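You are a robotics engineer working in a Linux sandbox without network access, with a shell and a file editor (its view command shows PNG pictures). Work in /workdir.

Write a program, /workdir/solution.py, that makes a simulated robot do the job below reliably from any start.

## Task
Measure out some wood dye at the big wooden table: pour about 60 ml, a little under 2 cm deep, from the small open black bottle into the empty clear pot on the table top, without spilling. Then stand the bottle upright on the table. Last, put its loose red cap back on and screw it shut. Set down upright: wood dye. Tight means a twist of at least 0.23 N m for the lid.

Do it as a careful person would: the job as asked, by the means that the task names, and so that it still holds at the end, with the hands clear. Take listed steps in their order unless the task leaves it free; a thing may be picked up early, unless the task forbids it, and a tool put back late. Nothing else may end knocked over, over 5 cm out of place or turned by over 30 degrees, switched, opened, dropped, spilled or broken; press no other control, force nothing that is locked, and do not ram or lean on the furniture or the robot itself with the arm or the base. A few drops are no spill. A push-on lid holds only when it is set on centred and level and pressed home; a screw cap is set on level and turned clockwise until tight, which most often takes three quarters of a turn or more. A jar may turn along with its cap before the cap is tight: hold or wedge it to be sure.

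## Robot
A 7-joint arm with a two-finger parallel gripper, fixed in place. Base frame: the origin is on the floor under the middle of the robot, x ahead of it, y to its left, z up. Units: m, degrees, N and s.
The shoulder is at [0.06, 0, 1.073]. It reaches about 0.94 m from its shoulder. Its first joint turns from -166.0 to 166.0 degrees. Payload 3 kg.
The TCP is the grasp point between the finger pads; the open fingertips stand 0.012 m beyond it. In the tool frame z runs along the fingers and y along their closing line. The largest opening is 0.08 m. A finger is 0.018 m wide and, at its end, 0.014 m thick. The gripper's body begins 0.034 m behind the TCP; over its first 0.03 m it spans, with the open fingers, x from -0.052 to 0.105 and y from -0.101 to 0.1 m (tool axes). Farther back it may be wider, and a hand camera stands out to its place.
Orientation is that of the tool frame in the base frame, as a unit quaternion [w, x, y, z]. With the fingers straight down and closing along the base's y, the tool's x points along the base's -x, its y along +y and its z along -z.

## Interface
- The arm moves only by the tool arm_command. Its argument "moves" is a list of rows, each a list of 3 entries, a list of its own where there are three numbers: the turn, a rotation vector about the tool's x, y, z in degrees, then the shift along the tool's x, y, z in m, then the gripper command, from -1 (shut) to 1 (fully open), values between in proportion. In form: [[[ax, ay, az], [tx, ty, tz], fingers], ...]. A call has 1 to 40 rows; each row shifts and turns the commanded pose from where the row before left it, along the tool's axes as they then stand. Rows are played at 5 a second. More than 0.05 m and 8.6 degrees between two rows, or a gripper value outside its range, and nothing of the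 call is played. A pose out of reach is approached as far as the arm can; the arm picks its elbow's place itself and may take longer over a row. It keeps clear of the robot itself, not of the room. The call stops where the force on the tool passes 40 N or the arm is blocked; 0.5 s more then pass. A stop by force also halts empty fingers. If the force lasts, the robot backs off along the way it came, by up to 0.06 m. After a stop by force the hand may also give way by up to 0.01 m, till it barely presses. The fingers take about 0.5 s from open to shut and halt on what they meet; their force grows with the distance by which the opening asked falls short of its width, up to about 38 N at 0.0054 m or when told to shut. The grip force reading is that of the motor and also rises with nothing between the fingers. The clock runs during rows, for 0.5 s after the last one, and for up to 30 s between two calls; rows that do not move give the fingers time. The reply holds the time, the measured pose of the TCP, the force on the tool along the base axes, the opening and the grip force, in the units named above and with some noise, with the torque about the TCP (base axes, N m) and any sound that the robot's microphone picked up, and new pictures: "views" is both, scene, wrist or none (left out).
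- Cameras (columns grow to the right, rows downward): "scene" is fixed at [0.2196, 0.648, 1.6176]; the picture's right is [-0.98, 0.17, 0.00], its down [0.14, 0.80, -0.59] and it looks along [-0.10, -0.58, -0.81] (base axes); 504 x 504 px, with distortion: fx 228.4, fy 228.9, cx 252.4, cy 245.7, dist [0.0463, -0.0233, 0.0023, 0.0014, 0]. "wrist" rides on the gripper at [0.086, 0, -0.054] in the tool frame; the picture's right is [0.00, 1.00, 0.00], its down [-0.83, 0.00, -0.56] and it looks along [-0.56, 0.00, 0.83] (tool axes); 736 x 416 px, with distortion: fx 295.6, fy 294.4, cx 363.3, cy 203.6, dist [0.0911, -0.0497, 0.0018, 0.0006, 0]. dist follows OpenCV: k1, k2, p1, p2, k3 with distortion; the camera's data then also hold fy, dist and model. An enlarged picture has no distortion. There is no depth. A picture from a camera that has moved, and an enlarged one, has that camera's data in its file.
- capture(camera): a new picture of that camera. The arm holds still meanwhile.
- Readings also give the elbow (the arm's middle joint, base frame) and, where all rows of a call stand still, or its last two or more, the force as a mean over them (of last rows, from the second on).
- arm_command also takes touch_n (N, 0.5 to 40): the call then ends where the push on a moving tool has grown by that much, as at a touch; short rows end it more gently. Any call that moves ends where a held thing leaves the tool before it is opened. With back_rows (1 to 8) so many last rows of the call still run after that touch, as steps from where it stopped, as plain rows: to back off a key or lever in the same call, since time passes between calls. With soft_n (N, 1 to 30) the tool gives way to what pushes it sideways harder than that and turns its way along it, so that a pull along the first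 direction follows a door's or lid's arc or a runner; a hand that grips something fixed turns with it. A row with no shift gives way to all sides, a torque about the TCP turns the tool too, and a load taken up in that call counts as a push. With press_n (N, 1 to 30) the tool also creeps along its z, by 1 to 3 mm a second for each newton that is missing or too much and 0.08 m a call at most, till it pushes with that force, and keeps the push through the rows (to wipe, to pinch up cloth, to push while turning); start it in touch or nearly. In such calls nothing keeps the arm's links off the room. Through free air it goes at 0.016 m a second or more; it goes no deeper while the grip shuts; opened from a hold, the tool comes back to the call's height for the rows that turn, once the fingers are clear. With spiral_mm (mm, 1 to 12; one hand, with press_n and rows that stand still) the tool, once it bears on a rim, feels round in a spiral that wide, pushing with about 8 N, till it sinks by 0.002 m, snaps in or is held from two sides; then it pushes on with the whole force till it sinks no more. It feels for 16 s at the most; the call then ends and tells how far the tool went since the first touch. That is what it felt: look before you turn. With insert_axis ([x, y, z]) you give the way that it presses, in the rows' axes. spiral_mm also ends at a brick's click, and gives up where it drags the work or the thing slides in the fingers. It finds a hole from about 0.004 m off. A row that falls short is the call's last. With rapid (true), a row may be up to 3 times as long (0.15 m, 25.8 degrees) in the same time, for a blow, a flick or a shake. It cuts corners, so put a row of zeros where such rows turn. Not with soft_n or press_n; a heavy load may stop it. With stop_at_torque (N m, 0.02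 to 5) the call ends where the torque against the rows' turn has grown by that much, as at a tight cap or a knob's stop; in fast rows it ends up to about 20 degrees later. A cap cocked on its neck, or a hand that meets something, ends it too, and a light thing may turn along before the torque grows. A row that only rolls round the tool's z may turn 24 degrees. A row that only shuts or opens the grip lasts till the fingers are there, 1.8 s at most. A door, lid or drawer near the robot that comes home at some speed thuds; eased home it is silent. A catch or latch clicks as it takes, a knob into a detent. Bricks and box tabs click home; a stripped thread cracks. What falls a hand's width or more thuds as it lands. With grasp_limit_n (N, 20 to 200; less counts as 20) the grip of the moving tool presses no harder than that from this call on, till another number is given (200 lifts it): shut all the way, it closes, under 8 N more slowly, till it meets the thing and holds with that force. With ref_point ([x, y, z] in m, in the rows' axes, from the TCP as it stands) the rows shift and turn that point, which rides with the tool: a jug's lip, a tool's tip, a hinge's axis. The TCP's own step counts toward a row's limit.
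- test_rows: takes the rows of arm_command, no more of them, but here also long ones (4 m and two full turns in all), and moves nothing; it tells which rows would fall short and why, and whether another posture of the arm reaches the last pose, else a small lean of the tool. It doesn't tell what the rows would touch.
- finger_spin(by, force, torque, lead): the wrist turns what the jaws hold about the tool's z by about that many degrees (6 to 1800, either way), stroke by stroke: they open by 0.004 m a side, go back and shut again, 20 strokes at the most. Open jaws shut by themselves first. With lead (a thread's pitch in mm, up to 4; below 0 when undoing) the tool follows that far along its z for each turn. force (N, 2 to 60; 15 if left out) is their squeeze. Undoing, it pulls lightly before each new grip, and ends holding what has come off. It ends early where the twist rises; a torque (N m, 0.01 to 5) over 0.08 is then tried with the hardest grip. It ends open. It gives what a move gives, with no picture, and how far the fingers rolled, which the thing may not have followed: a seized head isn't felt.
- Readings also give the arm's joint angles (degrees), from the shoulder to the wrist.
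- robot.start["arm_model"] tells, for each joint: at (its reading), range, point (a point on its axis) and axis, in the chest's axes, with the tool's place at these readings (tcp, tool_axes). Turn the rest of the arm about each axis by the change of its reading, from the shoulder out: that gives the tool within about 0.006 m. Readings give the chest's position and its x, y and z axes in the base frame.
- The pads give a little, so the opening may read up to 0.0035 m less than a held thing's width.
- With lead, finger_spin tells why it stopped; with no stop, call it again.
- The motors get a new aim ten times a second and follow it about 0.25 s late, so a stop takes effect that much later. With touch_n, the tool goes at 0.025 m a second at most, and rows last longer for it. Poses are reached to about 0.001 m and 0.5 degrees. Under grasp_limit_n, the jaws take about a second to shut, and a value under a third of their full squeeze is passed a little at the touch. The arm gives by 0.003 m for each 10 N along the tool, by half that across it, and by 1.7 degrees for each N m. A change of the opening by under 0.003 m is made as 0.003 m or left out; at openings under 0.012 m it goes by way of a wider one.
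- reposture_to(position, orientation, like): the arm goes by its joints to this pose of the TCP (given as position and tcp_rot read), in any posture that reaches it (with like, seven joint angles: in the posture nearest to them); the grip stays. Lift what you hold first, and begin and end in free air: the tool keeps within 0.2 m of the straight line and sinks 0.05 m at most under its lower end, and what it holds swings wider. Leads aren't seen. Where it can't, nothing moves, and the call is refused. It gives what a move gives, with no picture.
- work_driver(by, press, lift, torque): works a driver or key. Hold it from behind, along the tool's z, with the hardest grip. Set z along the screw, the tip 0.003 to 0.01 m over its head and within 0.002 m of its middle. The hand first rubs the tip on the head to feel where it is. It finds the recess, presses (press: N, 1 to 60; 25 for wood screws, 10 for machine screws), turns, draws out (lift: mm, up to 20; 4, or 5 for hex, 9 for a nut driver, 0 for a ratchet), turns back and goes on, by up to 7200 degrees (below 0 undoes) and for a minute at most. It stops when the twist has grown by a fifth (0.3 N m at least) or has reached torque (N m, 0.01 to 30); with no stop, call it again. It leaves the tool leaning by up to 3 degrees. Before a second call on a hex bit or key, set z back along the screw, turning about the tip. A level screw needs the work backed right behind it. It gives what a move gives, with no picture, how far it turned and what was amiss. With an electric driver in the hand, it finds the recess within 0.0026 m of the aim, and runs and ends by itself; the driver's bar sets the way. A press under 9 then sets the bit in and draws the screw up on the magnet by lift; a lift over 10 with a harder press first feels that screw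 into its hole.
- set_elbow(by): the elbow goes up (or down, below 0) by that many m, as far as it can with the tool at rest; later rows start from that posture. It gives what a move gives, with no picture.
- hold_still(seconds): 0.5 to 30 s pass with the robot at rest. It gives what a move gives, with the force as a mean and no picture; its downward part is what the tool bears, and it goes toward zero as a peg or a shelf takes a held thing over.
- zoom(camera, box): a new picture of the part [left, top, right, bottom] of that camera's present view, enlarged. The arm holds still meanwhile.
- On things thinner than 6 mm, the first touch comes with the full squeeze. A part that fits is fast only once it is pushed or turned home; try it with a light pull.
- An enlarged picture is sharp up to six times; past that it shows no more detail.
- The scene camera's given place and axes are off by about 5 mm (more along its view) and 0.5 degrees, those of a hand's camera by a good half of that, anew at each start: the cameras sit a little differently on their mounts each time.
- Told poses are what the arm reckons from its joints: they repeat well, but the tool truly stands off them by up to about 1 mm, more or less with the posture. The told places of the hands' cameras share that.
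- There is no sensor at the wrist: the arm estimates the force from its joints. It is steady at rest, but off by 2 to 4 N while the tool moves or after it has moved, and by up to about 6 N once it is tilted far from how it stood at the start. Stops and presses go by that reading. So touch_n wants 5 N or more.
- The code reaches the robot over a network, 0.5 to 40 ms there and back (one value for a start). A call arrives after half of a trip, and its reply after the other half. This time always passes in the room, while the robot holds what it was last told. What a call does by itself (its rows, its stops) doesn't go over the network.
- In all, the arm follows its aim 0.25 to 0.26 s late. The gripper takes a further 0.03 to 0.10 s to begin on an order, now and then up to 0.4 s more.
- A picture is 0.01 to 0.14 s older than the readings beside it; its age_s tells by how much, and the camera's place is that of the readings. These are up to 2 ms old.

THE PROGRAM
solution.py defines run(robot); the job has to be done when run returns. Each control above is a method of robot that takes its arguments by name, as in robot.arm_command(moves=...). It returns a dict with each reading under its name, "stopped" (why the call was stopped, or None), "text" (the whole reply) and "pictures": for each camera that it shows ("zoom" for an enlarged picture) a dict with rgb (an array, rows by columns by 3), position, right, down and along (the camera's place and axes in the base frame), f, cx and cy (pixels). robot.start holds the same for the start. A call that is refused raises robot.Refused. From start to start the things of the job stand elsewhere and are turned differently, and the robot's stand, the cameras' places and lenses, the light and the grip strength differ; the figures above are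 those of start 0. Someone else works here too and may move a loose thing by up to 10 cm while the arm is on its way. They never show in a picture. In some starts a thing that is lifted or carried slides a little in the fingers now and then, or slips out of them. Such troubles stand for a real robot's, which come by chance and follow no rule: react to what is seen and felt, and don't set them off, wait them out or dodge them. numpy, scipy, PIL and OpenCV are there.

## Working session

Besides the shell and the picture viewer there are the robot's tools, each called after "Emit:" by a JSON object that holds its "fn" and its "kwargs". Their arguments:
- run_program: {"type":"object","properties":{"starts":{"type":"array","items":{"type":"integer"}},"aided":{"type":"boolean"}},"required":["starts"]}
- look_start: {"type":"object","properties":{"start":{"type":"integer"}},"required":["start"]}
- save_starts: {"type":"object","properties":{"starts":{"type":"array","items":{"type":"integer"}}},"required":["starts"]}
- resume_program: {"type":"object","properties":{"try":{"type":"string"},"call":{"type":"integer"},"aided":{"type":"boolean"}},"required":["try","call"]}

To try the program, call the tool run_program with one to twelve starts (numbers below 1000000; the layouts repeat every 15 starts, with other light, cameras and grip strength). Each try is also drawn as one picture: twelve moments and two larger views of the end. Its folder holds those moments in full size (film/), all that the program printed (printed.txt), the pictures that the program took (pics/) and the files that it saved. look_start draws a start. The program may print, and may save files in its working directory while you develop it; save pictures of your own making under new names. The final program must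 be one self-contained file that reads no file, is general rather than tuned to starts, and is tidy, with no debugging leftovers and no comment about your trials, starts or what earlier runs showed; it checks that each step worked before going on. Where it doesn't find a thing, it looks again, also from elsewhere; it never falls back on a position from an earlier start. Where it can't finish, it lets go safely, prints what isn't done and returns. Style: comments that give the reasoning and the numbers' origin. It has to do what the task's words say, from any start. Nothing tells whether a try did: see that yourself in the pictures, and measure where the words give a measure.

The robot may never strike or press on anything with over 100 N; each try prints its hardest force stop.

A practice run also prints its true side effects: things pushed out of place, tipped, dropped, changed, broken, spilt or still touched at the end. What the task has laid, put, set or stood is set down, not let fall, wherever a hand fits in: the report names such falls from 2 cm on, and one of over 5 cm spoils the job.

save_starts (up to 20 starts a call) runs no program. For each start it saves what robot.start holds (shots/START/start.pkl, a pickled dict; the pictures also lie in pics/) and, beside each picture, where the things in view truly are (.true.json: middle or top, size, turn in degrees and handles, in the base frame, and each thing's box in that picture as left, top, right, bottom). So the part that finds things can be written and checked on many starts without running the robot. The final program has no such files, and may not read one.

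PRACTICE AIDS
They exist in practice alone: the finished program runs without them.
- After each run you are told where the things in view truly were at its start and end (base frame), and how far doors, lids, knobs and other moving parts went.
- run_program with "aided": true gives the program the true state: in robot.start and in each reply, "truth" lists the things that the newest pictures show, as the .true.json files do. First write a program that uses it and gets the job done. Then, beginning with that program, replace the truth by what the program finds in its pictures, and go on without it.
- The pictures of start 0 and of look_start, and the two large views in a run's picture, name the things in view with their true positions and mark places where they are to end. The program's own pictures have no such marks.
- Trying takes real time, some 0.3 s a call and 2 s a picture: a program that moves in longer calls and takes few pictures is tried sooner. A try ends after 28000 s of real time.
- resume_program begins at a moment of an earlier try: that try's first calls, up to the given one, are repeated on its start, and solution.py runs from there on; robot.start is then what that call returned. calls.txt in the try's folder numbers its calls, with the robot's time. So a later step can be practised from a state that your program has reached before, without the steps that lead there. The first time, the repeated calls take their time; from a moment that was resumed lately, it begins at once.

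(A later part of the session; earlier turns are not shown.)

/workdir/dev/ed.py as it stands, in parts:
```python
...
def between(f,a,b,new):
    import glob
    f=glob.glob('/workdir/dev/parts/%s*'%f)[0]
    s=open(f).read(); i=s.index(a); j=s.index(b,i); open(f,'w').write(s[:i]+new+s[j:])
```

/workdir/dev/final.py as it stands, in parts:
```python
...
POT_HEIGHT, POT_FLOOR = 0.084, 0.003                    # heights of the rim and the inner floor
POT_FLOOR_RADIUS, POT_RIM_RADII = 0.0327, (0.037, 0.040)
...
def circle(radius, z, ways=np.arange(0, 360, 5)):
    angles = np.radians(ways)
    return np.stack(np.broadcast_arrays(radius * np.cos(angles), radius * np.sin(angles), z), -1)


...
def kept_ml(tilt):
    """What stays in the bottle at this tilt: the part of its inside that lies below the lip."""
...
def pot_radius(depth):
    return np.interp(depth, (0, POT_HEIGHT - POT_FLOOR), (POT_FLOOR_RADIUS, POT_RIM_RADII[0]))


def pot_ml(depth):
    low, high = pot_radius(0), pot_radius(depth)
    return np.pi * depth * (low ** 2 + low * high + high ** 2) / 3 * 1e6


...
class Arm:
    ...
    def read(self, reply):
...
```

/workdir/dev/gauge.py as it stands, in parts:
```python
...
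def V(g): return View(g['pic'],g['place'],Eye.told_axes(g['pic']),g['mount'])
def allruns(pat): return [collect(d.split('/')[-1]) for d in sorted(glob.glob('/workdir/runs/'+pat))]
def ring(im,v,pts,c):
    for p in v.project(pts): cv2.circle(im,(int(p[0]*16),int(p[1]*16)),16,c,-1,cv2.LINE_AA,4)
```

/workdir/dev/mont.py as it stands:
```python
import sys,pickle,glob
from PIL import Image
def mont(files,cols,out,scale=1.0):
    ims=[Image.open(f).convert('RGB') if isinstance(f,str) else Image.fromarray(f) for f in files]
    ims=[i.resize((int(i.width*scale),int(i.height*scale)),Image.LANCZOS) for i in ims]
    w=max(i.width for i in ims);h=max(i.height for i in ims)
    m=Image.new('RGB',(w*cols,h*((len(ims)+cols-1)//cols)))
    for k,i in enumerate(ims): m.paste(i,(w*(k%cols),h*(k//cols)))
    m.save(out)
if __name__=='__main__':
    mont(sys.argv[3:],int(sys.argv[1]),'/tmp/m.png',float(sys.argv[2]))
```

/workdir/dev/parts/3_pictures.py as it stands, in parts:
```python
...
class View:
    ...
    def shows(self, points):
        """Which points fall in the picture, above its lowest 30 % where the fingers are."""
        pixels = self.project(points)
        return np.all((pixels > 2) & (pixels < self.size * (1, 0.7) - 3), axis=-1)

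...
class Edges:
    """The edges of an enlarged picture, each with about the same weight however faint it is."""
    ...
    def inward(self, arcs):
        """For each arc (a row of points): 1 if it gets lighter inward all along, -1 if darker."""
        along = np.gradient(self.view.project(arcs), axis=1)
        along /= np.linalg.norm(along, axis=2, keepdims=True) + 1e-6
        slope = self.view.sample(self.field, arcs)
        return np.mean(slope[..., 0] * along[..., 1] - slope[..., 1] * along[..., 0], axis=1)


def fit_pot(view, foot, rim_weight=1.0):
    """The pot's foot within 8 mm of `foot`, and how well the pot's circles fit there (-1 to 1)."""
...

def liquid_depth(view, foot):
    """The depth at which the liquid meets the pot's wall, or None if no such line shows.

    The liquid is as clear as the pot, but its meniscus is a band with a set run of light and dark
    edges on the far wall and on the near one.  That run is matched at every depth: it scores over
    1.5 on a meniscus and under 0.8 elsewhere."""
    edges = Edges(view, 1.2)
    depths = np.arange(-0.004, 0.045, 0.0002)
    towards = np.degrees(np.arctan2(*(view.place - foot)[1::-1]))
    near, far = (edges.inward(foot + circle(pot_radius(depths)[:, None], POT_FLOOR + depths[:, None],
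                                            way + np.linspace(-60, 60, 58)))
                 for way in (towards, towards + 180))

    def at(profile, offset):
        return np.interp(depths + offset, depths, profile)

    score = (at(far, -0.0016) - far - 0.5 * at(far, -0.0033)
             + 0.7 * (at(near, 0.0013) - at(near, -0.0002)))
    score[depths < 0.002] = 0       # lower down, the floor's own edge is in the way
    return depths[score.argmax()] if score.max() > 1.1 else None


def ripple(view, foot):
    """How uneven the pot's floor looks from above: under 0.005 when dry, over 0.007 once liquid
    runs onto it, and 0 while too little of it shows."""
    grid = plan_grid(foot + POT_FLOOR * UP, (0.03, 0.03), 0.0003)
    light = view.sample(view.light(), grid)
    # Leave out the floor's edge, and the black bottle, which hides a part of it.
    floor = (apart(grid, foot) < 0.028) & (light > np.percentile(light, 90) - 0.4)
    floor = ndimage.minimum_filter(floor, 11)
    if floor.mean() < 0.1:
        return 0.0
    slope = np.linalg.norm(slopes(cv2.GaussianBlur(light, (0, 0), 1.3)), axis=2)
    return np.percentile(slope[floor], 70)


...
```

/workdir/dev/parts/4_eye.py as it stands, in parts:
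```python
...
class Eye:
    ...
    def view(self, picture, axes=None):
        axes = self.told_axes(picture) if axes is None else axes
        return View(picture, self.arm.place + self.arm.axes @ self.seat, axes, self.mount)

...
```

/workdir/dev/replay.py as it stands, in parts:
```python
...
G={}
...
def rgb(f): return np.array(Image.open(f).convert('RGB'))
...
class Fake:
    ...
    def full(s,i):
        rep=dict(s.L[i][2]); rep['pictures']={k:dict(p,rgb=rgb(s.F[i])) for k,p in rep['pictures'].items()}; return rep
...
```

```bash
cd /workdir; cat dev/parts/5_job.py | head -330
```

```text
# --------------------------------------------------------------------------------------- the job

# Headings of the level hand, counted from a thing's bearing, best first.  The arm holds its hand
# level this low only when it comes slantwise; beyond these ranges its elbow or wrist is at an end.
GRASP_SLANTS = (-35, -42, -28, -50, -58, -66, -74)
POUR_SLANTS = (-50, -58, -42, -66, -35, -74)
GAUGE_SLANTS = (-65, -72, -58, -80)

LEAST_ROOM = 0.003          # between hand and map, which draws things a few mm too fat anyway
FREE_AIR = 0.33             # over the table: changes of posture dip by up to 0.05
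DOWN_REACH = 0.70           # how far out the fingers can point straight down at that height
WOUND_BACK = -195           # the last joint runs from -209 to 119 degrees
HOVER = 0.045               # cap and collar are aimed at from the same height, so errors cancel
SAFE_TILT = 60              # the bottle keeps 280 ml here, which is all that its straight part takes
GIVE = 0.0006               # m of commanded depth per N of press, arm and pads together


class Job:
    def __init__(self, robot):
        self.robot = robot
        self.arm = Arm(robot)
        self.eye = Eye(self.arm)
        self.surveyed = False
        self.bottle = self.cap = self.pot = self.map = self.obstacles = self.ceiling = None
        self.carried = None                     # the mark of what is in the hand
        self.collar, self.lean = None, 0.0      # how the bottle sits in the hand
        self.cap_offset = np.zeros(3)           # and how the cap does
        self.pot_floor = None                   # what the level is measured from
        self.pour_way, self.dry_ripple = None, 0.0
        self.poured, self.fill, self.tilt = 0.0, None, SAFE_TILT + 6.0
        self.measured = False
        self.seat_height = None

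    def above(self, point, height):
        return at_height(point, self.eye.table + height)

    # ---- finding things

    def find_bottle(self):
        """Look from where the hand is, then from ever farther round to both sides."""
        arm, eye = self.arm, self.eye
        way, z = bearing(arm.place), arm.place[2]
        for turn in (None, 0, 35, -35, 70, -70, 105, -105):
            if turn is not None:
                out = np.append(SHOULDER_XY, z) + 0.42 * heading(np.clip(way + turn, -140, 140))
                arm.swing_down(out, 0)
            bottle = eye.find(COLLAR, eye.capture())
            if bottle:
                return bottle
        raise Setback("the open bottle is not to be seen")

    def look_down_on(self, point, first=False):
        """An overhead view.  From 0.42 it takes in a metre of the table; the fingers hide its near
        side, so the camera stays a little short of the point."""
        way = bearing(point) - 15
        pose = self.eye.pose_for(point - 0.04 * heading(way), tool_axes(way, OVERHEAD_PITCH), 0.42, 0.80)
        if first:
            self.arm.swing_overhead(*pose)
        else:
            self.arm.move(pose)
        return self.eye.capture()

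    def survey(self):
        """Find bottle, cap and pot, and map the table round them."""
        arm, eye = self.arm, self.eye
        if self.map is None:        # nothing has borne out the calibration yet
            eye = self.eye = Eye(arm)
        self.bottle, self.cap, pot = self.find_bottle(), None, None
        for roll in (50, -50):      # looks from two sides tell the mount's error from the bottle's place
            axes = fingers_down(self.bottle.centre, roll)
            place, _ = eye.pose_for(self.bottle.centre, axes, 0.30, DOWN_REACH)
            arm.swing_down(place, roll)
            eye.follow(self.bottle, 0.04)

        views = []
        way = bearing(self.bottle.centre) - 15
        for ahead, left in ((0, 0.12), (0, 0), (0, -0.12), (0, -0.26), (0.15, -0.15), (0.15, 0),
                            (0.15, 0.15), (0, 0.26), (-0.12, 0.12), (-0.12, -0.12)):
            point = self.bottle.foot + ahead * heading(way) + left * heading(way + 90)
            views.append(self.look_down_on(point, first=not views))
            if len(views) <= 3:
                eye.follow(self.bottle, 0.012)
            self.cap = self.cap or eye.find(CAP, views[-1])
            if len(views) >= 3:
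                pot = find_pot(views, self.bottle.foot)
                if self.cap and pot is not None:
                    break
        require(self.cap, "the red cap is not to be seen")
        require(pot is not None, "the clear pot is not to be seen")

        views += [self.look_down_on(point) for point in np.linspace(self.bottle.foot, pot, 5)[1:]]
        self.pot, score = fit_pot(eye.zoom(pot + POT_HEIGHT / 2 * UP, 0.07), pot)
        require(score > 0.4, "the pot is not where it was")
        self.pot_floor = None

        self.map = HeightMap(views, (self.bottle.foot + self.pot) / 2)
        self.map.erase(self.bottle.foot, BOTTLE_RADIUS + 0.015)
        self.map.erase(self.cap.foot, CAP.radius + 0.010)
        self.map.erase(self.pot, POT_RIM_RADII[1] + 0.012)      # glass gives false depths
        self.obstacles = self.map.obstacles()
        path = np.linspace(self.bottle.foot, self.pot, 8)
        near = apart(self.obstacles[:, None], path).min(axis=1) < 0.2
        tallest = self.obstacles[near, 2].max(initial=eye.table + BOTTLE_HEIGHT) - eye.table
        self.ceiling = tallest + 0.03       # what is carried goes over this
        self.surveyed = True

    def room(self, boxes, poses, bottle=None, pot=True):
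        """The hand's clearance from the map, the pot, and the bottle if it stands at `bottle`."""
        points = [self.obstacles]
        if pot:
            points.append(upright_cylinder(self.pot, POT_RIM_RADII[1], POT_HEIGHT))
        if bottle is not None:
            points.append(upright_cylinder(bottle, BOTTLE_RADIUS, BOTTLE_HEIGHT))
        return clearance(np.concatenate(points), boxes, poses)

    # ---- handling the bottle

    def grasp_way(self, foot):
        """The heading for the level hand at a bottle that stands at `foot`, and its room."""
        def room(way):
            return self.room(EMPTY_HAND, [(foot + BOTTLE_GRIP * UP - back * heading(way), tool_axes(way, 0))
                                          for back in (0, 0.05, 0.10)])
        return roomiest(bearing(foot) + np.array(GRASP_SLANTS), room)

    def take_bottle(self):
        arm, eye = self.arm, self.eye
        way, room = self.grasp_way(self.bottle.foot)
        require(room > LEAST_ROOM, "there is no room for the hand at the bottle")
        axes = tool_axes(way, 0)

        def short_of_it(back, height):
            return self.above(self.bottle.centre - back * heading(way), height), axes

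        arm.swing_level(*short_of_it(0.12, FREE_AIR))
        # A touch would tip the bottle before it is felt, so look before each step towards it.
        for back, height in ((0.11, 0.20), (0.10, BOTTLE_GRIP + 0.02), (0.05, BOTTLE_GRIP),
                             (0.002, BOTTLE_GRIP)):     # the palm stays 6 mm off the bottle
            arm.move(short_of_it(back, height), step=0.02)
            eye.follow(self.bottle, 0.008)
        self.collar, self.lean = (self.bottle.centre - arm.place) @ arm.axes, 0.0
        arm.fingers(SHUT)
        require(arm.holds(BOTTLE_RADIUS), "the fingers did not close on the bottle")
        self.carried = self.bottle
        # Try the grip just over the table, where a slip does no harm.
        arm.rise(arm.place[2] + 0.012, step=0.004)
        self.check_hold()
        arm.rise(eye.table + self.ceiling + BOTTLE_GRIP, step=0.02)
        self.check_hold()

    def see_hold(self):
        """Measure how the bottle sits in the hand, and tell whether that worked."""
        seen = self.eye.held_collar(self.collar)
        if seen:
            self.collar = seen[0]
            if abs(seen[1] - self.lean) > 1.2:      # less is within the measure's scatter
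                self.lean = seen[1]
        return seen is not None

    def check_hold(self):
        self.see_hold()
        slid = COLLAR.height - BOTTLE_GRIP - self.collar[0]
        require(self.arm.holds(BOTTLE_RADIUS) and slid < 0.008 and abs(self.lean) < 6,
                "the bottle has slid in the fingers")

    def carrying(self, foot, way, tilt=0):
        """The pose that puts the held bottle's foot there, with its mouth tilted towards `way`."""
        frame = tool_axes(way, tilt)
        axes = frame @ turned([0, -np.radians(self.lean), 0])
        return foot + COLLAR.height * frame[:, 0] - axes @ self.collar, axes

    def bottle_tilt(self):
        axis = self.arm.axes @ turned([0, np.radians(self.lean), 0])[:, 0]
        return np.degrees(np.arccos(min(axis[2], 1)))

    def carry_to(self, pose):
        """Right the bottle, and take it over everything to above this pose."""
        arm = self.arm
        tilt = self.bottle_tilt()
        if tilt > 10:
            arm.move(*[self.pour_pose(self.pour_way, less) for less in np.linspace(tilt, 0, 7)[1:]],
                     step=0.02, turn=4)
        z = self.eye.table + self.ceiling + BOTTLE_GRIP
        arm.rise(z, step=0.02)
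        arm.move((at_height(pose[0], max(z, pose[0][2])), pose[1]), step=0.02, turn=4)

    def choose_spot(self):
        """Where to stand the bottle: near where it stood, on bare wood well inside the edge, since
        it is pressed on and wanders while its cap is tightened, and out of the way to the cap."""
        spots = self.map.free_spots(BOTTLE_RADIUS + 0.022, [(self.pot, POT_RIM_RADII[1]),
                                                            (self.cap.foot, CAP.radius + 0.015)])
        spots = sorted((spot for spot in spots if 0.45 < reach(spot) < DOWN_REACH + 0.04),
                       key=lambda spot: apart(spot, self.bottle.foot) + 2 * max(0, reach(spot) - DOWN_REACH))

        def room(spot):
            screwing = [(self.above(spot, BOTTLE_HEIGHT), tool_axes(way, 90)) for way in range(0, 360, 45)]
            return min(self.grasp_way(spot)[1], self.cap_roll(spot)[1], self.room(HAND_AT_CAP, screwing))

        spot, most = roomiest(spots[:40], room, enough=0.010)
        return self.above(spot if most > LEAST_ROOM else self.bottle.foot, 0)

    def stand_bottle(self):
        arm, eye = self.arm, self.eye
        spot = self.choose_spot()
        way, _ = self.grasp_way(spot)
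        self.carry_to(self.carrying(spot, way))
        unsure = 0 if self.see_hold() else 0.07     # it may then hang as low as by its neck
        place, axes = self.carrying(spot, way)
        arm.move((at_height(place, arm.aim[0][2]), axes))
        if arm.touch_down(place[2] + 0.012 + unsure, step=0.005, force=10):
            self.map.covered |= apart(self.map.grid, spot) < BOTTLE_RADIUS
            raise Setback("something is in the way under the bottle")
        require(arm.touch_down(place[2] - 0.010), "the bottle does not reach the table")
        self.carried = None
        arm.fingers(OPEN)
        arm.move((arm.aim[0] - 0.06 * heading(way), arm.aim[1]), step=0.015)
        self.bottle = Mark(COLLAR, self.above(spot, COLLAR.height))
        eye.follow(self.bottle, 0.012)      # a collar at its full height: the bottle stands upright
        arm.rise(eye.table + FREE_AIR)

    # ---- pouring

    def pour_pose(self, way, tilt):
        """The lip over the pot's middle, as low as the bottle's shoulder clears the rim by 15 mm."""
        over = np.interp(tilt, (0, 45, 60, 70, 85, 95), (0.17, 0.085, 0.056, 0.04, 0.025, 0.02))
        short = np.interp(tilt, (0, SAFE_TILT), (0.05, 0.003))
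        lip = self.pot + (POT_HEIGHT + over) * UP - short * heading(way)
        return self.carrying(lip - tool_axes(way, tilt) @ (BOTTLE_HEIGHT, 0, NECK_RADIUS), way, tilt)

    def gauge_pose(self, way):
        """Back and to the right of the pot: the camera sees its wall slantwise, past the bottle."""
        return self.carrying(self.pot + tool_axes(way, 0) @ (0.03, 0.175, -0.146), way)

    def read_level(self, way):
        """How much is in the pot by its meniscus, or None if there is none to be seen."""
        pose = self.gauge_pose(way)
        self.carry_to(pose)
        self.arm.move(pose, step=0.02)
        self.arm.wait(1.0)
        view = self.eye.zoom(self.pot + 0.036 * UP, 0.065)
        foot, score = fit_pot(view, self.pot)
        require(score > 0.28, "the pot is not where it was")    # 0.4 or more on it, 0.2 off it
        if self.pot_floor is None:      # depths count from the floor's edge as this very view has it
            self.pot_floor, _ = fit_pot(view, foot, rim_weight=0)
        depth = liquid_depth(view, self.pot_floor)
        return None if depth is None else pot_ml(depth)

    def tip_to(self, tilt, seconds, turn):
        self.arm.move(self.pour_pose(self.pour_way, tilt), step=0.01, turn=turn)
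        self.arm.wait(seconds)
        self.tilt = max(self.tilt, self.bottle_tilt())

    def pour(self):
        """Tip the bottle farther than before.  Tells whether dye was seen to arrive."""
        arm, way = self.arm, self.pour_way
        self.carry_to(self.pour_pose(way, 0))
        arm.move(*[self.pour_pose(way, tilt) for tilt in (15, 30, 45, SAFE_TILT)], step=0.02, turn=4)
        self.check_hold()
        _, score = fit_pot(self.eye.zoom(self.pot + POT_HEIGHT / 2 * UP, 0.07), self.pot)
        require(score > 0.2, "the pot is not where it was")
        self.tip_to(self.tilt - 2, 0.5, turn=3)

        if self.fill is not None:
            # The bottle empties down to what it keeps at its tilt; the last 3 ml are slow to come.
            rest = max(self.fill - WANTED_ML - 3, kept_ml(100) + 1)
            self.tip_to(brentq(lambda tilt: kept_ml(tilt) - rest, 30, 100), 4.0, turn=0.7)
            return True

        # The black bottle hides its fill, so feel for it.  A degree lets out 10 ml at the most:
        # three steps can't pour much over 60 ml before the level is read, even if they go unseen.
        for tilt in self.tilt + np.array([2, 4, 6]):
            self.tip_to(tilt, 1.5, turn=1)
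            now = ripple(self.eye.zoom(self.pot + POT_FLOOR * UP, 0.05), self.pot)
            if now > max(0.006, 1.7 * self.dry_ripple):
                self.tip_to(tilt + 1.5, 3.5, turn=1)        # deep enough for a meniscus to show
                return True
            self.dry_ripple = now
        arm.wait(2.0)
        return False

    def pour_dye(self):
        """Pour and read the level in turn.  One reading tells the bottle's fill, and with it the
        tilt for the rest."""
        slants = bearing(self.pot) + np.array(POUR_SLANTS)
        self.pour_way, pour_room = roomiest(slants, lambda way: self.room(
            HAND_WITH_BOTTLE, [self.pour_pose(way, tilt) for tilt in range(0, 101, 10)], pot=False))
        gauge_way, gauge_room = roomiest(bearing(self.pot) + np.array(GAUGE_SLANTS),
                                         lambda way: self.room(HAND_WITH_BOTTLE, [self.gauge_pose(way)]))
        require(min(pour_room, gauge_room) > LEAST_ROOM, "there is no room for the hand at the pot")

        unread = 0      # pours that were seen to arrive, yet showed no level
        self.poured = self.read_level(gauge_way) or self.poured
        while self.poured < WANTED_ML - TOLERANCE_ML:
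            require(self.tilt < 99, f"the bottle is empty after {self.poured:.0f} ml")
            arrived = self.pour()
            level = self.read_level(gauge_way)
            if level is not None:
                self.poured, self.fill = level, level + kept_ml(self.tilt)
            elif arrived:
                unread += 1
                if self.fill is not None or unread == 2:    # by the tilt, about 60 ml have run
                    print("The level in the pot can't be read; the amount is judged by the tilt alone.")
                    return
        print(f"The pot holds {self.poured:.0f} ml.")

    # ---- the cap

    def cap_roll(self, bottle_foot):
        """The wrist's roll for picking the cap up past the standing bottle, and its room."""
        def room(roll):
            pose = self.above(self.cap.centre, CAP_GRIP), fingers_down(self.cap.centre, roll)
            return self.room(HAND_AT_CAP, [pose], bottle=bottle_foot)
        return roomiest(range(-190, 105, 5), room)

    def take_cap(self):
        arm, eye = self.arm, self.eye
        roll, room = self.cap_roll(self.bottle.foot)
        require(room > LEAST_ROOM, "there is no room for the hand at the cap")
        axes = fingers_down(self.cap.centre, roll)
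        arm.swing_down(within_reach(self.above(self.cap.centre, FREE_AIR), DOWN_REACH), roll)
        arm.grip = ROUND_CAP
        for height in (self.ceiling + 0.03, HOVER):
            arm.move((self.above(self.cap.centre, height), axes))
            centre = eye.follow(self.cap, 0.008)
        arm.ease_down(self.above(centre, CAP_GRIP), axes)
        arm.fingers(SHUT)
        require(arm.holds(CAP.radius), "the fingers did not close on the cap")
        self.carried = self.cap
        # The jaws centre the cap between them; across them it stays where it lay.
        self.cap_offset = np.array([(centre - arm.place) @ arm.axes[:, 0], 0, 0])
        arm.rise(arm.place[2] + 0.012, step=0.004)
```

```bash
cd /workdir; cat dev/parts/5_job.py | tail -n +331
```

```text
        arm.rise(eye.table + self.ceiling + CAP_GRIP + 0.01, step=0.02)
        require(arm.holds(CAP.radius), "the cap has slid in the fingers")

    def put_cap_back(self):
        arm = self.arm
        z = self.eye.table + self.ceiling + CAP_GRIP + 0.01
        arm.rise(z)
        arm.wind(at_height(self.cap.centre, z), self.cap_roll(self.bottle.foot)[0])
        if not arm.touch_down(self.eye.table + CAP_GRIP + 0.012, step=0.005, force=10):
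            arm.touch_down(self.eye.table + CAP_GRIP - 0.005)
        self.carried = None

    def seat_cap(self):
        """Lower the cap over the neck, and tell whether it went on.  It has about 1 mm of play."""
        arm, eye = self.arm, self.eye
        axes = arm.aim[1]
        arm.move((self.bottle.centre + HOVER * UP, axes), step=0.01)
        centre = eye.follow(self.bottle)
        on_rim = BOTTLE_HEIGHT + CAP_GRIP
        arm.ease_down(self.above(centre - axes @ self.cap_offset, on_rim + 0.003), axes)
        # Set on properly, it sinks 10 mm past the rim to where the thread begins.
        touched = arm.touch_down(eye.table + on_rim - 0.016)
        require(arm.holds(CAP.radius), "the cap has slid in the fingers")
        return touched and arm.place[2] < eye.table + on_rim - 0.0055

    def look_at_capped_bottle(self):
        """Wind the wrist back over the capped bottle, and return the cap's centre."""
        arm, eye = self.arm, self.eye
        hover = BOTTLE_HEIGHT + HOVER
        arm.rise(eye.table + hover, step=0.01)
        arm.wind(self.above(self.bottle.centre, hover), WOUND_BACK)
        try:
            _, centre = eye.locate(CAP_ON_BOTTLE, self.above(self.bottle.centre, CAP_ON_BOTTLE.height), 0.015)
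        except Setback:
            arm.rise(eye.table + FREE_AIR - 0.03)
            found = eye.find(CAP_ON_BOTTLE, eye.capture())
            require(found, "the capped bottle is not to be seen")
            arm.wind(self.above(found.centre, hover), WOUND_BACK)
            _, centre = eye.locate(CAP_ON_BOTTLE, found.centre, 0.008)
        self.bottle = Mark(COLLAR, self.above(centre, COLLAR.height))
        return centre

    def ease_off(self):
        """Take the press off before the fingers open, or the hand would spring down."""
        arm = self.arm
        if arm.push > 5:
            arm.screw(0, -GIVE * (arm.push - 2), 5)
        arm.aim = arm.place, arm.axes

    # ---- the steps; each can be begun anew after a setback

    def measure_out(self):
        if not self.surveyed:
            self.survey()
        if not self.measured:
            self.take_bottle()
            self.pour_dye()
            self.measured = True
            self.stand_bottle()

    def put_cap_on(self):
        arm, eye = self.arm, self.eye
        if not self.surveyed:
            self.survey()
        self.take_cap()
        for _ in range(3):
            z = arm.aim[0][2]
            arm.wind(at_height(self.bottle.centre, z), WOUND_BACK)
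            eye.follow(self.bottle, 0.008)
            if self.seat_cap():
                self.carried, self.seat_height = None, arm.place[2]
                return
            print("The cap stood on the rim.")
            arm.rise(z, step=0.01)
            self.bottle = Mark(COLLAR, self.bottle.centre)      # it may have been nudged
        raise Setback("the cap does not go on the neck")

    def screw_down(self):
        """Run the cap down its thread, which is two thirds of a turn long and 2.7 mm deep."""
        arm = self.arm
        if not arm.holds(CAP.radius):
            centre = self.look_at_capped_bottle()
            arm.ease_down(at_height(centre, self.seat_height), arm.aim[1])
            arm.fingers(SHUT)
            require(arm.holds(CAP.radius), "the fingers did not close on the cap")
        arm.screw(0, 0, 4, press_n=10)
        arm.screw(280, 0, 35, press_n=10)
        sunk = self.seat_height - arm.place[2]
        self.ease_off()
        arm.fingers(ROUND_CAP)
        require(sunk > 0.0015, "the cap did not take the thread")

    def tighten(self):
        """With one hand, the bottle can only be held by pressing it on the table: that resists
        0.0066 N m for each N, so 0.23 N m needs 35 N.  The cap would slide through the jaws under
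        that, so the fingertips stand on its top.  They turn it while the press grows up to the
        arm's own limit of 40 N; when the bottle turns along then, the cap is at about 0.26 N m."""
        arm, table = self.arm, self.eye.table
        on_top = table + BOTTLE_HEIGHT + 0.004 + FINGERTIP
        firm = 0
        for _ in range(5):
            centre = self.look_at_capped_bottle()
            arm.fingers(ON_CAP)
            arm.ease_down(at_height(centre, on_top + 0.007), arm.aim[1])
            require(arm.touch_down(on_top - 0.005), "the fingertips missed the cap")
            arm.screw(24, 0, 12, press_n=30)
            arm.screw(20, GIVE * (35 - arm.push), 8)
            # A resisting twist dies away at rest, which tells it from the reading's own error.
            twist = arm.twist
            if not arm.stopped:
                arm.wait(2.5)
            resisted = abs(twist - arm.twist) > 0.06
            if not arm.stopped:
                arm.screw(80, 0.010, 40)
            firm += resisted and bool(arm.stopped or arm.push > 37)
            self.ease_off()
            if firm == 2:       # a second stroke, centred anew, makes up for one that sat askew
                self.look_at_capped_bottle()
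                return
        raise Setback("the cap does not get tight")

    # ---- setbacks

    def let_go(self):
        """Set down what is carried, and take the empty hand up into free air."""
        arm, table = self.arm, self.eye.table
        if self.carried and arm.gap > 0.01:
            if self.carried.disc is CAP:
                self.put_cap_back()
            else:
                self.stand_bottle()
        self.carried = None
        if table is None or arm.place[2] > table + FREE_AIR - 0.02:
            arm.fingers(OPEN)
            return
        self.ease_off()
        if arm.grip == SHUT:
            arm.fingers(OPEN if arm.axes[2, 2] > -0.9 else ROUND_CAP)
        arm.move((arm.aim[0] - 0.04 * arm.aim[1][:, 2], arm.aim[1]), step=0.01)
        arm.move((within_reach(self.above(arm.aim[0], self.ceiling + 0.03), 1), arm.aim[1]))
        arm.move((within_reach(self.above(arm.aim[0], FREE_AIR), DOWN_REACH), arm.aim[1]))
        arm.fingers(OPEN)

    def persist(self, step, tries):
        """Do a step, and after each setback clear the hand and begin it anew."""
        for attempt in range(tries):
            try:
                if attempt:
                    self.let_go()
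                step()
                return True
            except (Setback, self.robot.Refused) as trouble:
                print(f"Setback: {trouble}.")
                self.surveyed = False
        return False


def run(robot):
    job = Job(robot)
    steps = [(job.measure_out, 6, "measuring out the dye and standing the bottle"),
             (job.put_cap_on, 5, "putting the cap on"),
             (job.screw_down, 3, "screwing it down"),
             (job.tighten, 3, "tightening it")]
    while steps and job.persist(*steps[0][:2]):
        steps.pop(0)
    if not job.persist(job.let_go, 2):
        steps.append((None, 0, "taking the hand away"))
    print("Not done: " + "; ".join(step[2] for step in steps) + "." if steps else "Done.")
```

```bash
cd /workdir; cat dev/gauge.py dev/replay.py dev/hook.py dev/ev.py; cat /tmp/c.py; ls runs
```

```text
exec(open('/workdir/dev/replay.py').read())
import io,contextlib
def collect(run):
    d,L=load(run); F=files(d,L); N=open(d+'/notes.txt').read().splitlines(); out=[]
    import re
    num=lambda s:[float(x) for x in re.findall(r'-?\d+\.?\d*(?:e[-+]?\d+)?',s)]
    tilt=None
    for n in N:
        i=int(n.split()[0][1:]); k=n.split()[1]
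        if k=='follow' and 'SETBACK' not in n: mount=np.array(num(n.split('table')[1])[1:7])/1000
        if k=='survey' and 'SETBACK' not in n: pot=np.array(num(n.split('pot')[1])[:3])/1000
        if k=='tip_to' and 'SETBACK' not in n: tilt=max(tilt or 0,num(n.split('tip_to')[1])[1])
        if k=='liquid_depth':
            s=L[0][2]; R=lambda r:Rotation.from_quat(np.roll(r['tcp_rot'],-1)).as_matrix()
            seat=(s['pictures']['wrist']['position']-np.array(s['position']))@R(s); r=L[i-1][2]
            pic=dict(L[i][2]['pictures']['zoom'],rgb=rgb(F[i]))
            out.append(dict(run=run,i=i,tilt=tilt,pot=pot,pic=pic,place=np.array(r['position'])+R(r)@seat,mount=mount))
    return out
def V(g): return View(g['pic'],g['place'],Eye.told_axes(g['pic']),g['mount'])
def allruns(pat): return [collect(d.split('/')[-1]) for d in sorted(glob.glob('/workdir/runs/'+pat))]
def ring(im,v,pts,c):
    for p in v.project(pts): cv2.circle(im,(int(p[0]*16),int(p[1]*16)),16,c,-1,cv2.LINE_AA,4)
import pickle,glob,sys,numpy as np
from PIL import Image
sys.path.insert(0,'/workdir/dev')
from mont import mont
G={}
exec(''.join(open(f).read() for f in sorted(glob.glob('/workdir/dev/parts/[1-5]_*.py'))),G)
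globals().update(G)
np.set_printoptions(suppress=True,precision=1,linewidth=170)
class End(Exception): pass
def load(run):
    d=glob.glob('/workdir/runs/%s*'%run)[0]; L=pickle.load(open(d+'/log.pkl','rb'))
    return d,L
def files(d,L):
    F=sorted(f for f in glob.glob(d+'/pics/*.png') if not f.endswith('000_scene.png'))
    I=[i for i,(n,k,r) in enumerate(L) if not isinstance(r,str) and r['pictures']]
    assert len(F)==len(I),(len(F),len(I))
    return dict(zip(I,F))
def rgb(f): return np.array(Image.open(f).convert('RGB'))
def pics(run,calls):
    d,L=load(run); F=files(d,L); return [rgb(F[i]) for i in calls]
class Fake:
    class Refused(Exception): pass
    def __init__(s,run,stop=10**9):
        s.d,s.L=load(run); s.F=files(s.d,s.L); s.i=0; s.stop=stop; s.start=s.full(0)
    def full(s,i):
        rep=dict(s.L[i][2]); rep['pictures']={k:dict(p,rgb=rgb(s.F[i])) for k,p in rep['pictures'].items()}; return rep
    def __getattr__(s,n):
        def f(**k):
            s.i+=1
            if s.i>=min(len(s.L),s.stop+1) or s.L[s.i][0]!=n: raise End((s.i,n))
            if isinstance(s.L[s.i][2],str): raise s.Refused(s.L[s.i][2])
            return s.full(s.i)
        return f
def job_at(run,stop=10**9):
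    r=Fake(run,stop); job=Job(r); old=G['Job']; G['Job']=lambda _:job
    try: G['run'](r)
    except End as e: job.end=e.args[0]
    G['Job']=old
    return job
def draw(job):
    m=job.map; h=np.clip(np.nan_to_num(m.height,neginf=-1),-0.02,0.2)
    im=cv2.applyColorMap(((h+0.02)/0.22*255).astype(np.uint8),cv2.COLORMAP_TURBO)[...,::-1].copy()
    im[m.height<-0.02]=60; im[np.isinf(m.height)]=0; im[m.covered]=(255,0,255); im[m.top&(cv2.erode(m.top.astype(np.uint8),np.ones((3,3)))==0)]=255
    im=cv2.resize(im,None,fx=4,fy=4,interpolation=0)
    px=lambda p:tuple(np.rint((p-m.grid[0,0])[:2]/m.CELL*4+2).astype(int).tolist())
    for s in m.free_spots(0.052,[(job.pot,0.04),(job.cap.foot,0.033)]): cv2.circle(im,px(s),1,(255,255,255),-1)
    for p,r in ((job.bottle.foot,0.03),(job.cap.foot,0.018),(job.pot,0.04)): cv2.circle(im,px(p),int(r*800),(255,0,0),1)
    return im[::-1]
def listing(run,a=0,b=10**9):
    d,L=load(run); return [(i,L[i][0][0]) for i in files(d,L) if a<=i<=b]


# ==== dev hook
import pickle as _pk, functools as _ft
np.set_printoptions(suppress=True, precision=1, linewidth=170)
_LOG=[]; _NOTES=[]
class _Rec:
    def __init__(s,r): s._r=r; s.start=r.start; s.Refused=r.Refused; _LOG.append(('start',{},s.strip(r.start))); s.t=0
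    @staticmethod
    def strip(rep):
        d=dict(rep); d['pictures']={k:{a:b for a,b in p.items() if a!='rgb'} for k,p in rep.get('pictures',{}).items()}; return d
    def __getattr__(s,n):
        def f(**k):
            try: rep=getattr(s._r,n)(**k)
            except s.Refused as e: _LOG.append((n,k,str(e))); raise
            _LOG.append((n,k,s.strip(rep)))
            if rep.get('sound'): note('SOUND',rep['sound'])
            return rep
        return f
def note(*a): _NOTES.append('#%d '%(len(_LOG)-1)+' '.join(('%.4g'%x if isinstance(x,float) else str(x)) for x in a))
def _wrap(owner,name,fmt):
    old=owner[name] if isinstance(owner,dict) else getattr(owner,name)
    def new(*a,**k):
        try: r=old(*a,**k)
        except Setback as e: note(name,'SETBACK',e); raise
        o=fmt(r,*a,**k)
        if o is not None: note(name,*o)
        return r
    if isinstance(owner,dict): owner[name]=new
    else: setattr(owner,name,new)
_G=globals()
_wrap(_G,'fit_pot',lambda r,v,f,**k:((r[0]-f)[:2]*1000,float(r[1])))
_wrap(_G,'ripple',lambda r,*a:(float(r*1000),))
_wrap(_G,'liquid_depth',lambda r,*a:(None if r is None else float(pot_ml(r)),))
_wrap(Eye,'follow',lambda r,s,m,*a:('cap' if m.disc is CAP else 'collar',m.centre*1000,(r-m.centre)[:2]*1000,'table %.4f'%s.table,s.mount*1000))
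_wrap(Eye,'find',lambda r,s,d,v:(None if r is None else r.centre*1000,))
_wrap(Eye,'held_collar',lambda r,*a:(None,) if r is None else (r[0]*1000,float(r[1])))
_wrap(Job,'survey',lambda r,s:('pot',s.pot*1000,'ceiling',float(s.ceiling)))
_wrap(Job,'tip_to',lambda r,s,t,*a,**k:(float(t),float(s.bottle_tilt())))
_wrap(Job,'pour_dye',lambda r,s:('fill',s.fill,'slant',float(s.pour_way-bearing(s.pot))))
_wrap(Job,'choose_spot',lambda r,s:(r*1000,'from',s.bottle.foot*1000,s.grasp_way(r)[0]-bearing(r),float(s.grasp_way(r)[1]),s.cap_roll(r)))
_wrap(Job,'take_cap',lambda r,s:(s.cap_offset*1000,s.arm.gap))
_wrap(Job,'seat_cap',lambda r,s:(r,float(s.arm.place[2]-s.eye.table),s.arm.roll))
_wrap(Job,'look_at_capped_bottle',lambda r,s:(r*1000,))
_wrap(Arm,'touch_down',lambda r,s,*a,**k:(r,s.place*1000,s.push))
_wrap(Arm,'screw',lambda r,s,*a,**k:(a[0],float(s.place[2]*1000),s.push,s.twist,s.roll,(s.stopped or '')[:30]))
_wrap(Arm,'ease_down',lambda r,s,p,a:((s.place-p)*1000,))
_wrap(Arm,'move',lambda r,*a,**k:None)
_run=run
def run(robot):
    try: _run(_Rec(robot))
    finally:
        _pk.dump(_LOG,open('log.pkl','wb')); open('notes.txt','w').write('\n'.join(_NOTES)+'\n')
import sys,glob,pickle,re,numpy as np
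for d in sorted(glob.glob('/workdir/runs/%s_*'%sys.argv[1]),key=lambda s:int(s.split('start')[1])):
    L=pickle.load(open(d+'/log.pkl','rb')); N=open(d+'/notes.txt').read().splitlines()
    def rel(i):
        for j in range(i,0,-1):
            if isinstance(L[j][2],str): continue
            T={t['name']:t for t in L[j][2].get('truth',[]) if t['name']!='lid' or abs(t['size'][0]-0.036)<0.001}
            if 'lid' in T and 'wood dye bottle' in T: return T['lid']['yaw']-T['wood dye bottle']['yaw']
    def get(k): return [(int(n.split()[0][1:]),n.split(k,1)[1].strip()) for n in N if n.split()[1]==k]
    seats=get('seat_cap'); out=[d.split('/')[-1]]
    lv=[(i,v) for i,v in get('liquid_depth') if v!='None']; tips=get('tip_to')
    out.append('ml '+' '.join('%s@%s'%(v[:4],[t for j,t in tips if j<i][-1].replace(' ','/')) for i,v in lv if any(j<i for j,t in tips)))
    rp=[float(v) for i,v in get('ripple') if v[0]!='S']; out.append('rip '+' '.join('%.1f'%r for r in rp[-3:])+' max %.1f'%max(rp[:-1]+[0]))
    out.append('seat '+' '.join(v.split()[1] for i,v in seats))
    if seats and rel(seats[-1][0]) is not None:
        r0=rel(seats[-1][0]); out.append('total %s'%[round((r0-rel(i))%360) for i,_ in get('look_at_capped_bottle')])
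    tw=[]
    for i,v in get('screw'):
        if v.startswith('20 ') and L[i+1][0]=='hold_still': tw.append('%.2f'%(L[i][2]['moment'][2]-L[i+1][2]['moment'][2]))
    out.append('twist '+' '.join(tw))
    out+=[n for n in N if 'SETBACK' in n or 'SOUND' in n][:4]
    print(' | '.join(out))
exec(open('/workdir/dev/gauge.py').read())
import matplotlib; matplotlib.use('Agg'); import matplotlib.pyplot as plt
R=[r for r in allruns('02[345]_*') if r]
fig,ax=plt.subplots(len(R),2,figsize=(16,1.6*len(R))); ims=[]
for r,a in zip(R,ax):
    v=V(r[0]); f,s=fit_pot(v,r[0]['pot']); fl,s2=fit_pot(v,f,0); print(r[0]['run'],(f-r[0]['pot'])*1000,(fl-f)*1000,round(s,2),round(s2,2),np.degrees(np.arcsin((v.place-f)[2]/np.linalg.norm(v.place-f))).round())
    if r[0]['run'][-2:] in('12','t9','13'):
        im=v.rgb.copy(); ring(im,v,fl+circle(POT_FLOOR_RADIUS,POT_FLOOR),(255,0,0)); ring(im,v,f+circle(POT_FLOOR_RADIUS,POT_FLOOR),(0,255,0)); ring(im,v,f+circle(0.04,POT_HEIGHT),(0,255,0)); ims.append(im[:,100:560])
    for g,b in zip(r[-2:],a):
        v=V(g); E=Edges(v,1.2); D=np.arange(-0.004,0.03,0.0001); tw=np.degrees(np.arctan2(*(v.place-fl)[1::-1]))
        for way,c in((tw,'b'),(tw+180,'r')):
            b.plot(D*1000,E.inward(fl+circle(pot_radius(D)[:,None],POT_FLOOR+D[:,None],way+np.linspace(-60,60,58))),c)
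        b.set_ylim(-1,1); b.grid(); b.text(22,0.6,'%s %.1f'%(g['run'],g['tilt']))
plt.tight_layout(); plt.savefig('/tmp/p.png',dpi=70); mont(ims,3,'/tmp/m.png',1)
002_start0
003_start0
004_start0
005_start0
006_start0
007_start0
008_start0
009_start0
010_start0
011_start0
012_start1
012_start12
013_start2
013_start27
013_start3
013_start4
013_start5
013_start6
014_start6
015_start6
016_start6
017_start6
018_start6
019_start6
020_start6
021_start6
022_start0
023_start0
024_start0
024_start7
025_start10
025_start11
025_start12
025_start13
025_start14
025_start3
025_start8
025_start9
```

```bash
cd /workdir; cat > dev/plot.py <<'E'
import cv2,numpy as np
def plot(curves,x,ylim=(-1,1),size=(700,130),text='',xt=5):
    W,H=size; im=np.full((H,W,3),255,np.uint8)
    X=lambda v:(np.asarray(v)-x[0])/(x[-1]-x[0])*(W-1); Y=lambda v:(ylim[1]-np.asarray(v))/(ylim[1]-ylim[0])*(H-1)
    for t in np.arange(np.ceil(x[0]),x[-1],1):
        cv2.line(im,(int(X(t)),0),(int(X(t)),H),(170,)*3 if t%xt==0 else (232,)*3,1)
        if t%xt==0: cv2.putText(im,'%d'%t,(int(X(t))+1,H-3),0,0.35,(0,0,0))
    cv2.line(im,(0,int(Y(0))),(W,int(Y(0))),(170,)*3,1); cv2.line(im,(0,0),(W,0),(0,)*3,1)
    for y,c in curves: cv2.polylines(im,[np.rint(np.c_[X(x),Y(y)]*16).astype(np.int32)],False,c,1,cv2.LINE_AA,4)
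    cv2.putText(im,text,(W-230,14),0,0.42,(0,0,0)); return im
E
cat > /tmp/c.py <<'E'
exec(open('/workdir/dev/gauge.py').read()); from plot import plot
R=[r for r in allruns('02[345]_*') if r]
ims=[];P=[]
for r in R:
    v=V(r[0]); f,s=fit_pot(v,r[0]['pot']); fl,s2=fit_pot(v,f,0); print(r[0]['run'],len(r),(f-r[0]['pot'])*1000,(fl-f)*1000,round(s,2),round(s2,2),np.degrees(np.arcsin((v.place-f)[2]/np.linalg.norm(v.place-f))).round())
    if r[0]['run'][-2:] in('12','t9','13'):
        im=v.rgb.copy(); ring(im,v,fl+circle(POT_FLOOR_RADIUS,POT_FLOOR),(255,0,0)); ring(im,v,f+circle(POT_FLOOR_RADIUS,POT_FLOOR),(0,255,0)); ring(im,v,f+circle(0.04,POT_HEIGHT),(0,255,0)); ims.append(im)
    for g in r[-2:]:
        v=V(g); E=Edges(v,1.2); D=np.arange(-0.004,0.03,0.0001); tw=np.degrees(np.arctan2(*(v.place-fl)[1::-1]))
        P.append(plot([(E.inward(fl+circle(pot_radius(D)[:,None],POT_FLOOR+D[:,None],way+np.linspace(-60,60,58))),c) for way,c in((tw,(0,0,255)),(tw+180,(255,0,0)))],D*1000,text='%s %.1f'%(g['run'],g['tilt'])))
mont(P,2,'/tmp/p.png',1); mont(ims,3,'/tmp/m.png',1)
E
python3 /tmp/c.py
```

```text
023_start0 5 [-0.2  0.7  0. ] [-0.8 -0.5  0. ] 0.69 0.63 36.0
024_start0 5 [1.3 0.4 0. ] [-1.4 -0.2  0. ] 0.71 0.65 36.0
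024_start7 5 [ 1.6 -0.8  0. ] [-0.2 -0.2  0. ] 0.7 0.64 36.0
025_start10 5 [1.  1.3 0. ] [-0.2  0.1  0. ] 0.73 0.61 35.0
025_start11 5 [ 2.2 -1.4  0. ] [-0.5  0.1  0. ] 0.73 0.68 36.0
025_start12 5 [ 2.5 -2.   0. ] [-1.4  1.   0. ] 0.68 0.67 36.0
025_start13 5 [1.  0.1 0. ] [0.1 0.4 0. ] 0.74 0.67 36.0
025_start9 5 [ 1.  -0.8  0. ] [ 0.1 -0.2  0. ] 0.75 0.72 36.0
```

View /tmp/p.png

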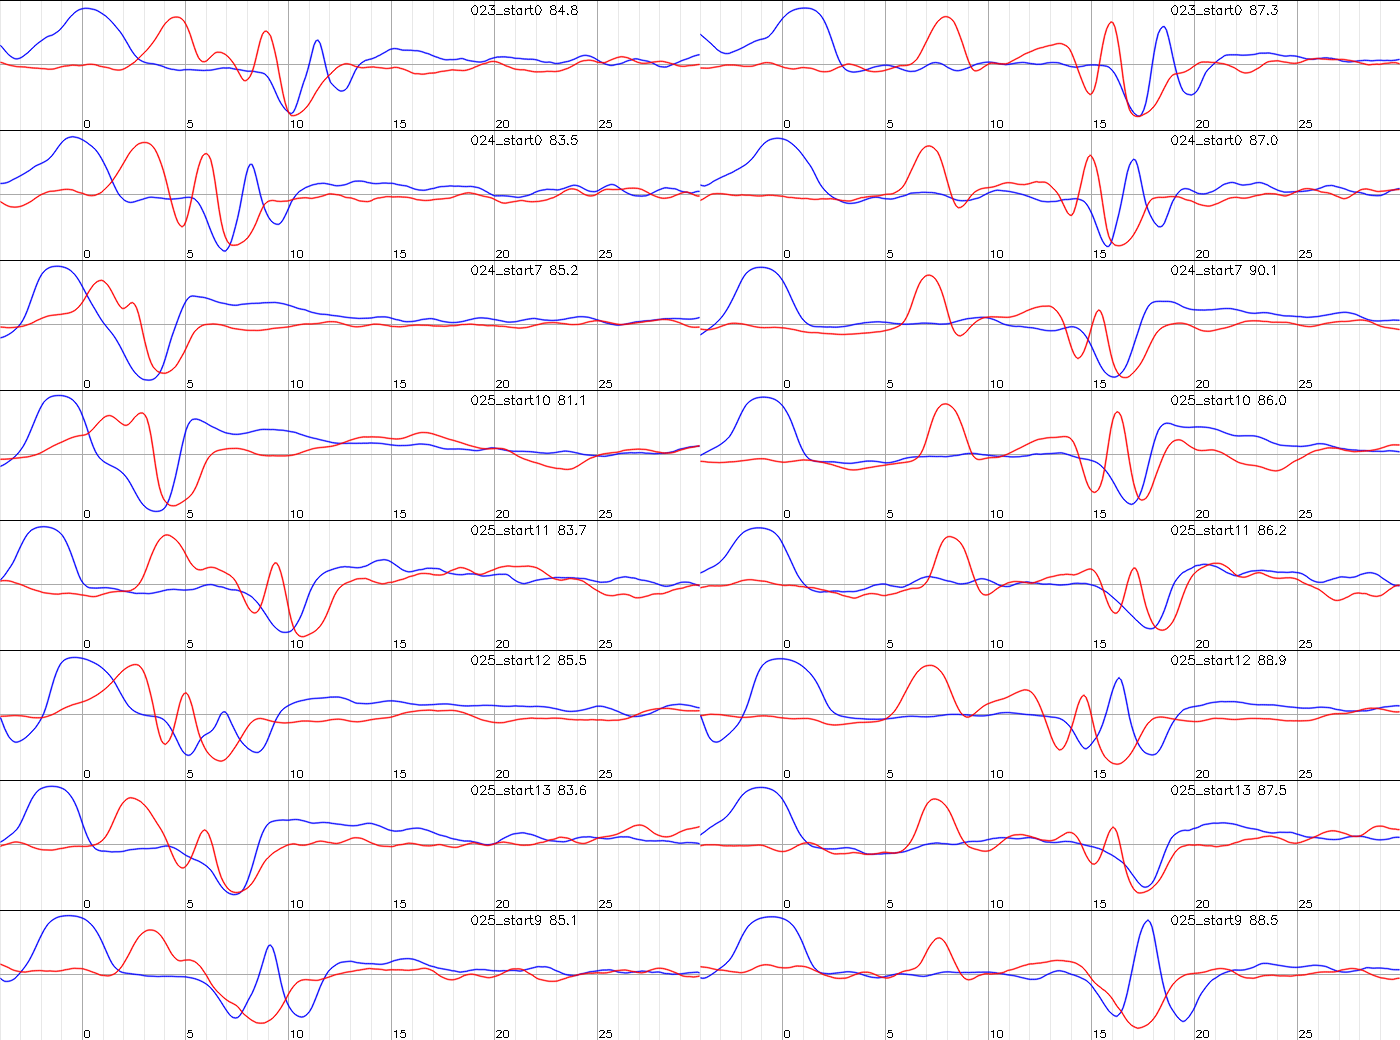

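View /tmp/m.png

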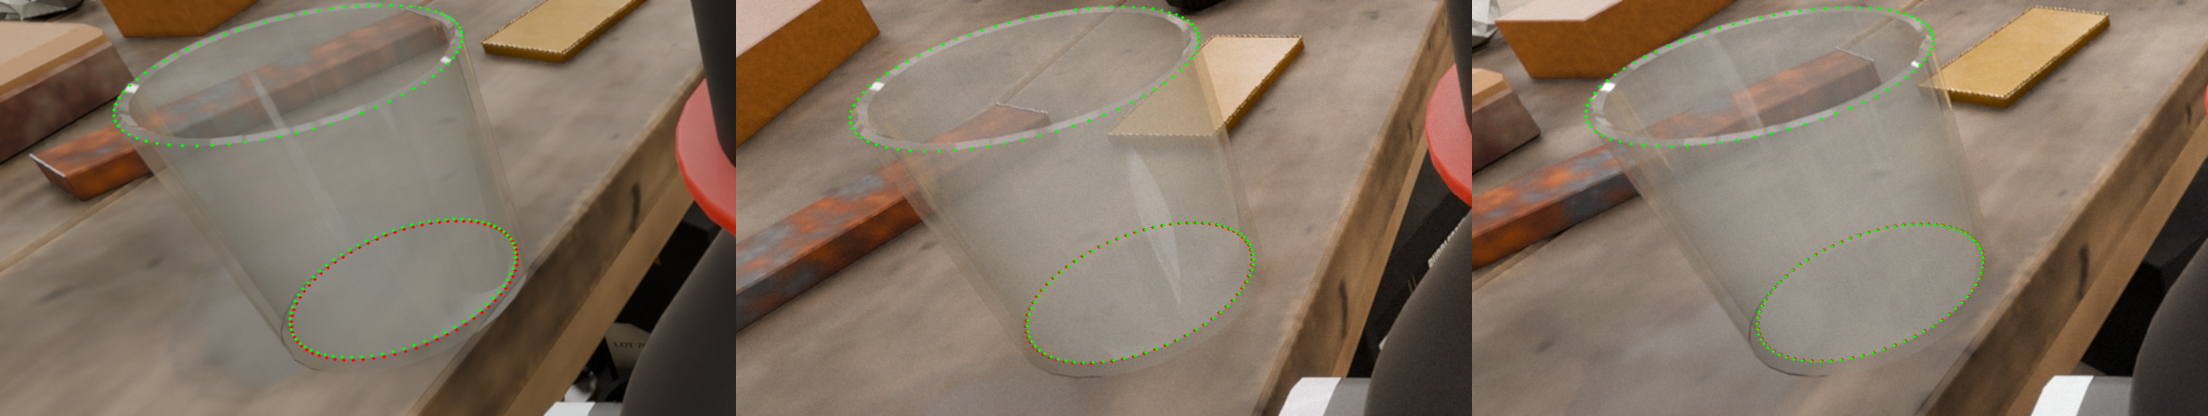

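```bash
cd /workdir; cat > /tmp/e.py <<'E'
exec(open('/workdir/dev/ed.py').read())
between('3','def liquid_depth','def ripple','''def liquid_depth(view, foot):
    """The depth at which the liquid meets the pot's wall, or None if no such line shows.

    The liquid is as clear as the pot, but its meniscus is a dark ring.  The ring's outer edge has
    to show on the near wall and on the far one, so the two matches are multiplied: that gives 0.4
    or more on a meniscus and under 0.1 elsewhere."""
    edges = Edges(view, 1.2)
    towards = np.degrees(np.arctan2(*(view.place - foot)[1::-1]))
    # Lower than 2 mm, the floor's own edge is in the way; the ring's size is known to 1 mm.
    depths, wider = np.meshgrid(np.arange(0.002, 0.045, 0.0002), np.arange(-0.0004, 0.0013, 0.0004))
    depths = depths.reshape(-1, 1)
    radii = pot_radius(depths) + wider.reshape(-1, 1)
    near, far = (edges.inward(foot + circle(radii, POT_FLOOR + depths, way + np.arange(-60, 61, 2)))
                 for way in (towards, towards + 180))
    score = np.minimum(near, 0) * np.minimum(far, 0)
    return depths[score.argmax(), 0] if score.max() > 0.2 else None


''')
E
cat dev/ed.py; python3 /tmp/e.py; grep -n "def ripple" dev/parts/3_pictures.py
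cat > /tmp/c.py <<'E'
exec(open('/workdir/dev/gauge.py').read())
import inspect
src=open('/workdir/dev/parts/3_pictures.py').read(); src=src[src.index('def liquid_depth'):src.index('def ripple')].replace('return depths[score.argmax(), 0] if score.max() > 0.2 else None','return depths[score.argmax(), 0],score.max(),wider.ravel()[score.argmax()]')
exec(src,G); ld=G['liquid_depth']
for r in [r for r in allruns('02[345]_*') if r]:
    v=V(r[0]); f,s=fit_pot(v,r[0]['pot']); fl,s2=fit_pot(v,f,0); o=[]
    for g in r:
        d,s,w=ld(V(g),fl); o.append('%.2f'%s+('(%.1fml w%.1f fill %.1f)'%(pot_ml(d),w*1000,pot_ml(d)+kept_ml(g['tilt'])) if s>0.2 else ''))
    w=fit_pot(V(r[-1]),fit_pot(V(r[-1]),r[0]['pot'])[0],0)[0]
    print(r[0]['run'],*o,'wetref %.1f'%pot_ml(ld(V(r[-1]),w)[0]))
E
python3 /tmp/c.py
```

```text
def sub(f,a,b):
    import glob
    f=glob.glob('/workdir/dev/parts/%s*'%f)[0]
    s=open(f).read(); assert s.count(a)==1,(f,s.count(a),a); open(f,'w').write(s.replace(a,b))
def between(f,a,b,new):
    import glob
    f=glob.glob('/workdir/dev/parts/%s*'%f)[0]
    s=open(f).read(); i=s.index(a); j=s.index(b,i); open(f,'w').write(s[:i]+new+s[j:])
242:def ripple(view, foot):
023_start0 0.01 0.02 0.02 0.57(34.8ml w0.0 fill 141.8) 0.63(59.4ml w0.0 fill 141.4) wetref 56.6
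024_start0 0.01 0.02 0.03 0.64(24.5ml w0.4 fill 144.3) 0.59(55.9ml w0.4 fill 141.1) wetref 55.2
024_start7 0.01 0.00 0.01 0.65(12.2ml w0.4 fill 114.6) 0.65(56.6ml w0.4 fill 112.4) wetref 58.7
025_start10 0.02 0.01 0.01 0.69(13.5ml w0.4 fill 158.7) 0.51(59.4ml w0.4 fill 154.6) wetref 61.5
025_start11 0.01 0.01 0.01 0.59(34.8ml w0.4 fill 153.0) 0.48(63.0ml w0.4 fill 155.9) wetref 66.5
025_start12 0.02 0.02 0.01 0.42(20.4ml w0.8 fill 119.7) 0.38(53.7ml w0.8 fill 120.7) wetref 60.1
025_start13 0.00 0.00 0.00 0.56(25.2ml w0.0 fill 144.5) 0.48(60.8ml w0.0 fill 140.5) wetref 64.4
025_start9 0.00 0.00 -0.00 0.45(27.9ml w0.8 fill 131.4) 0.46(57.3ml w0.4 fill 128.3) wetref 59.4
```

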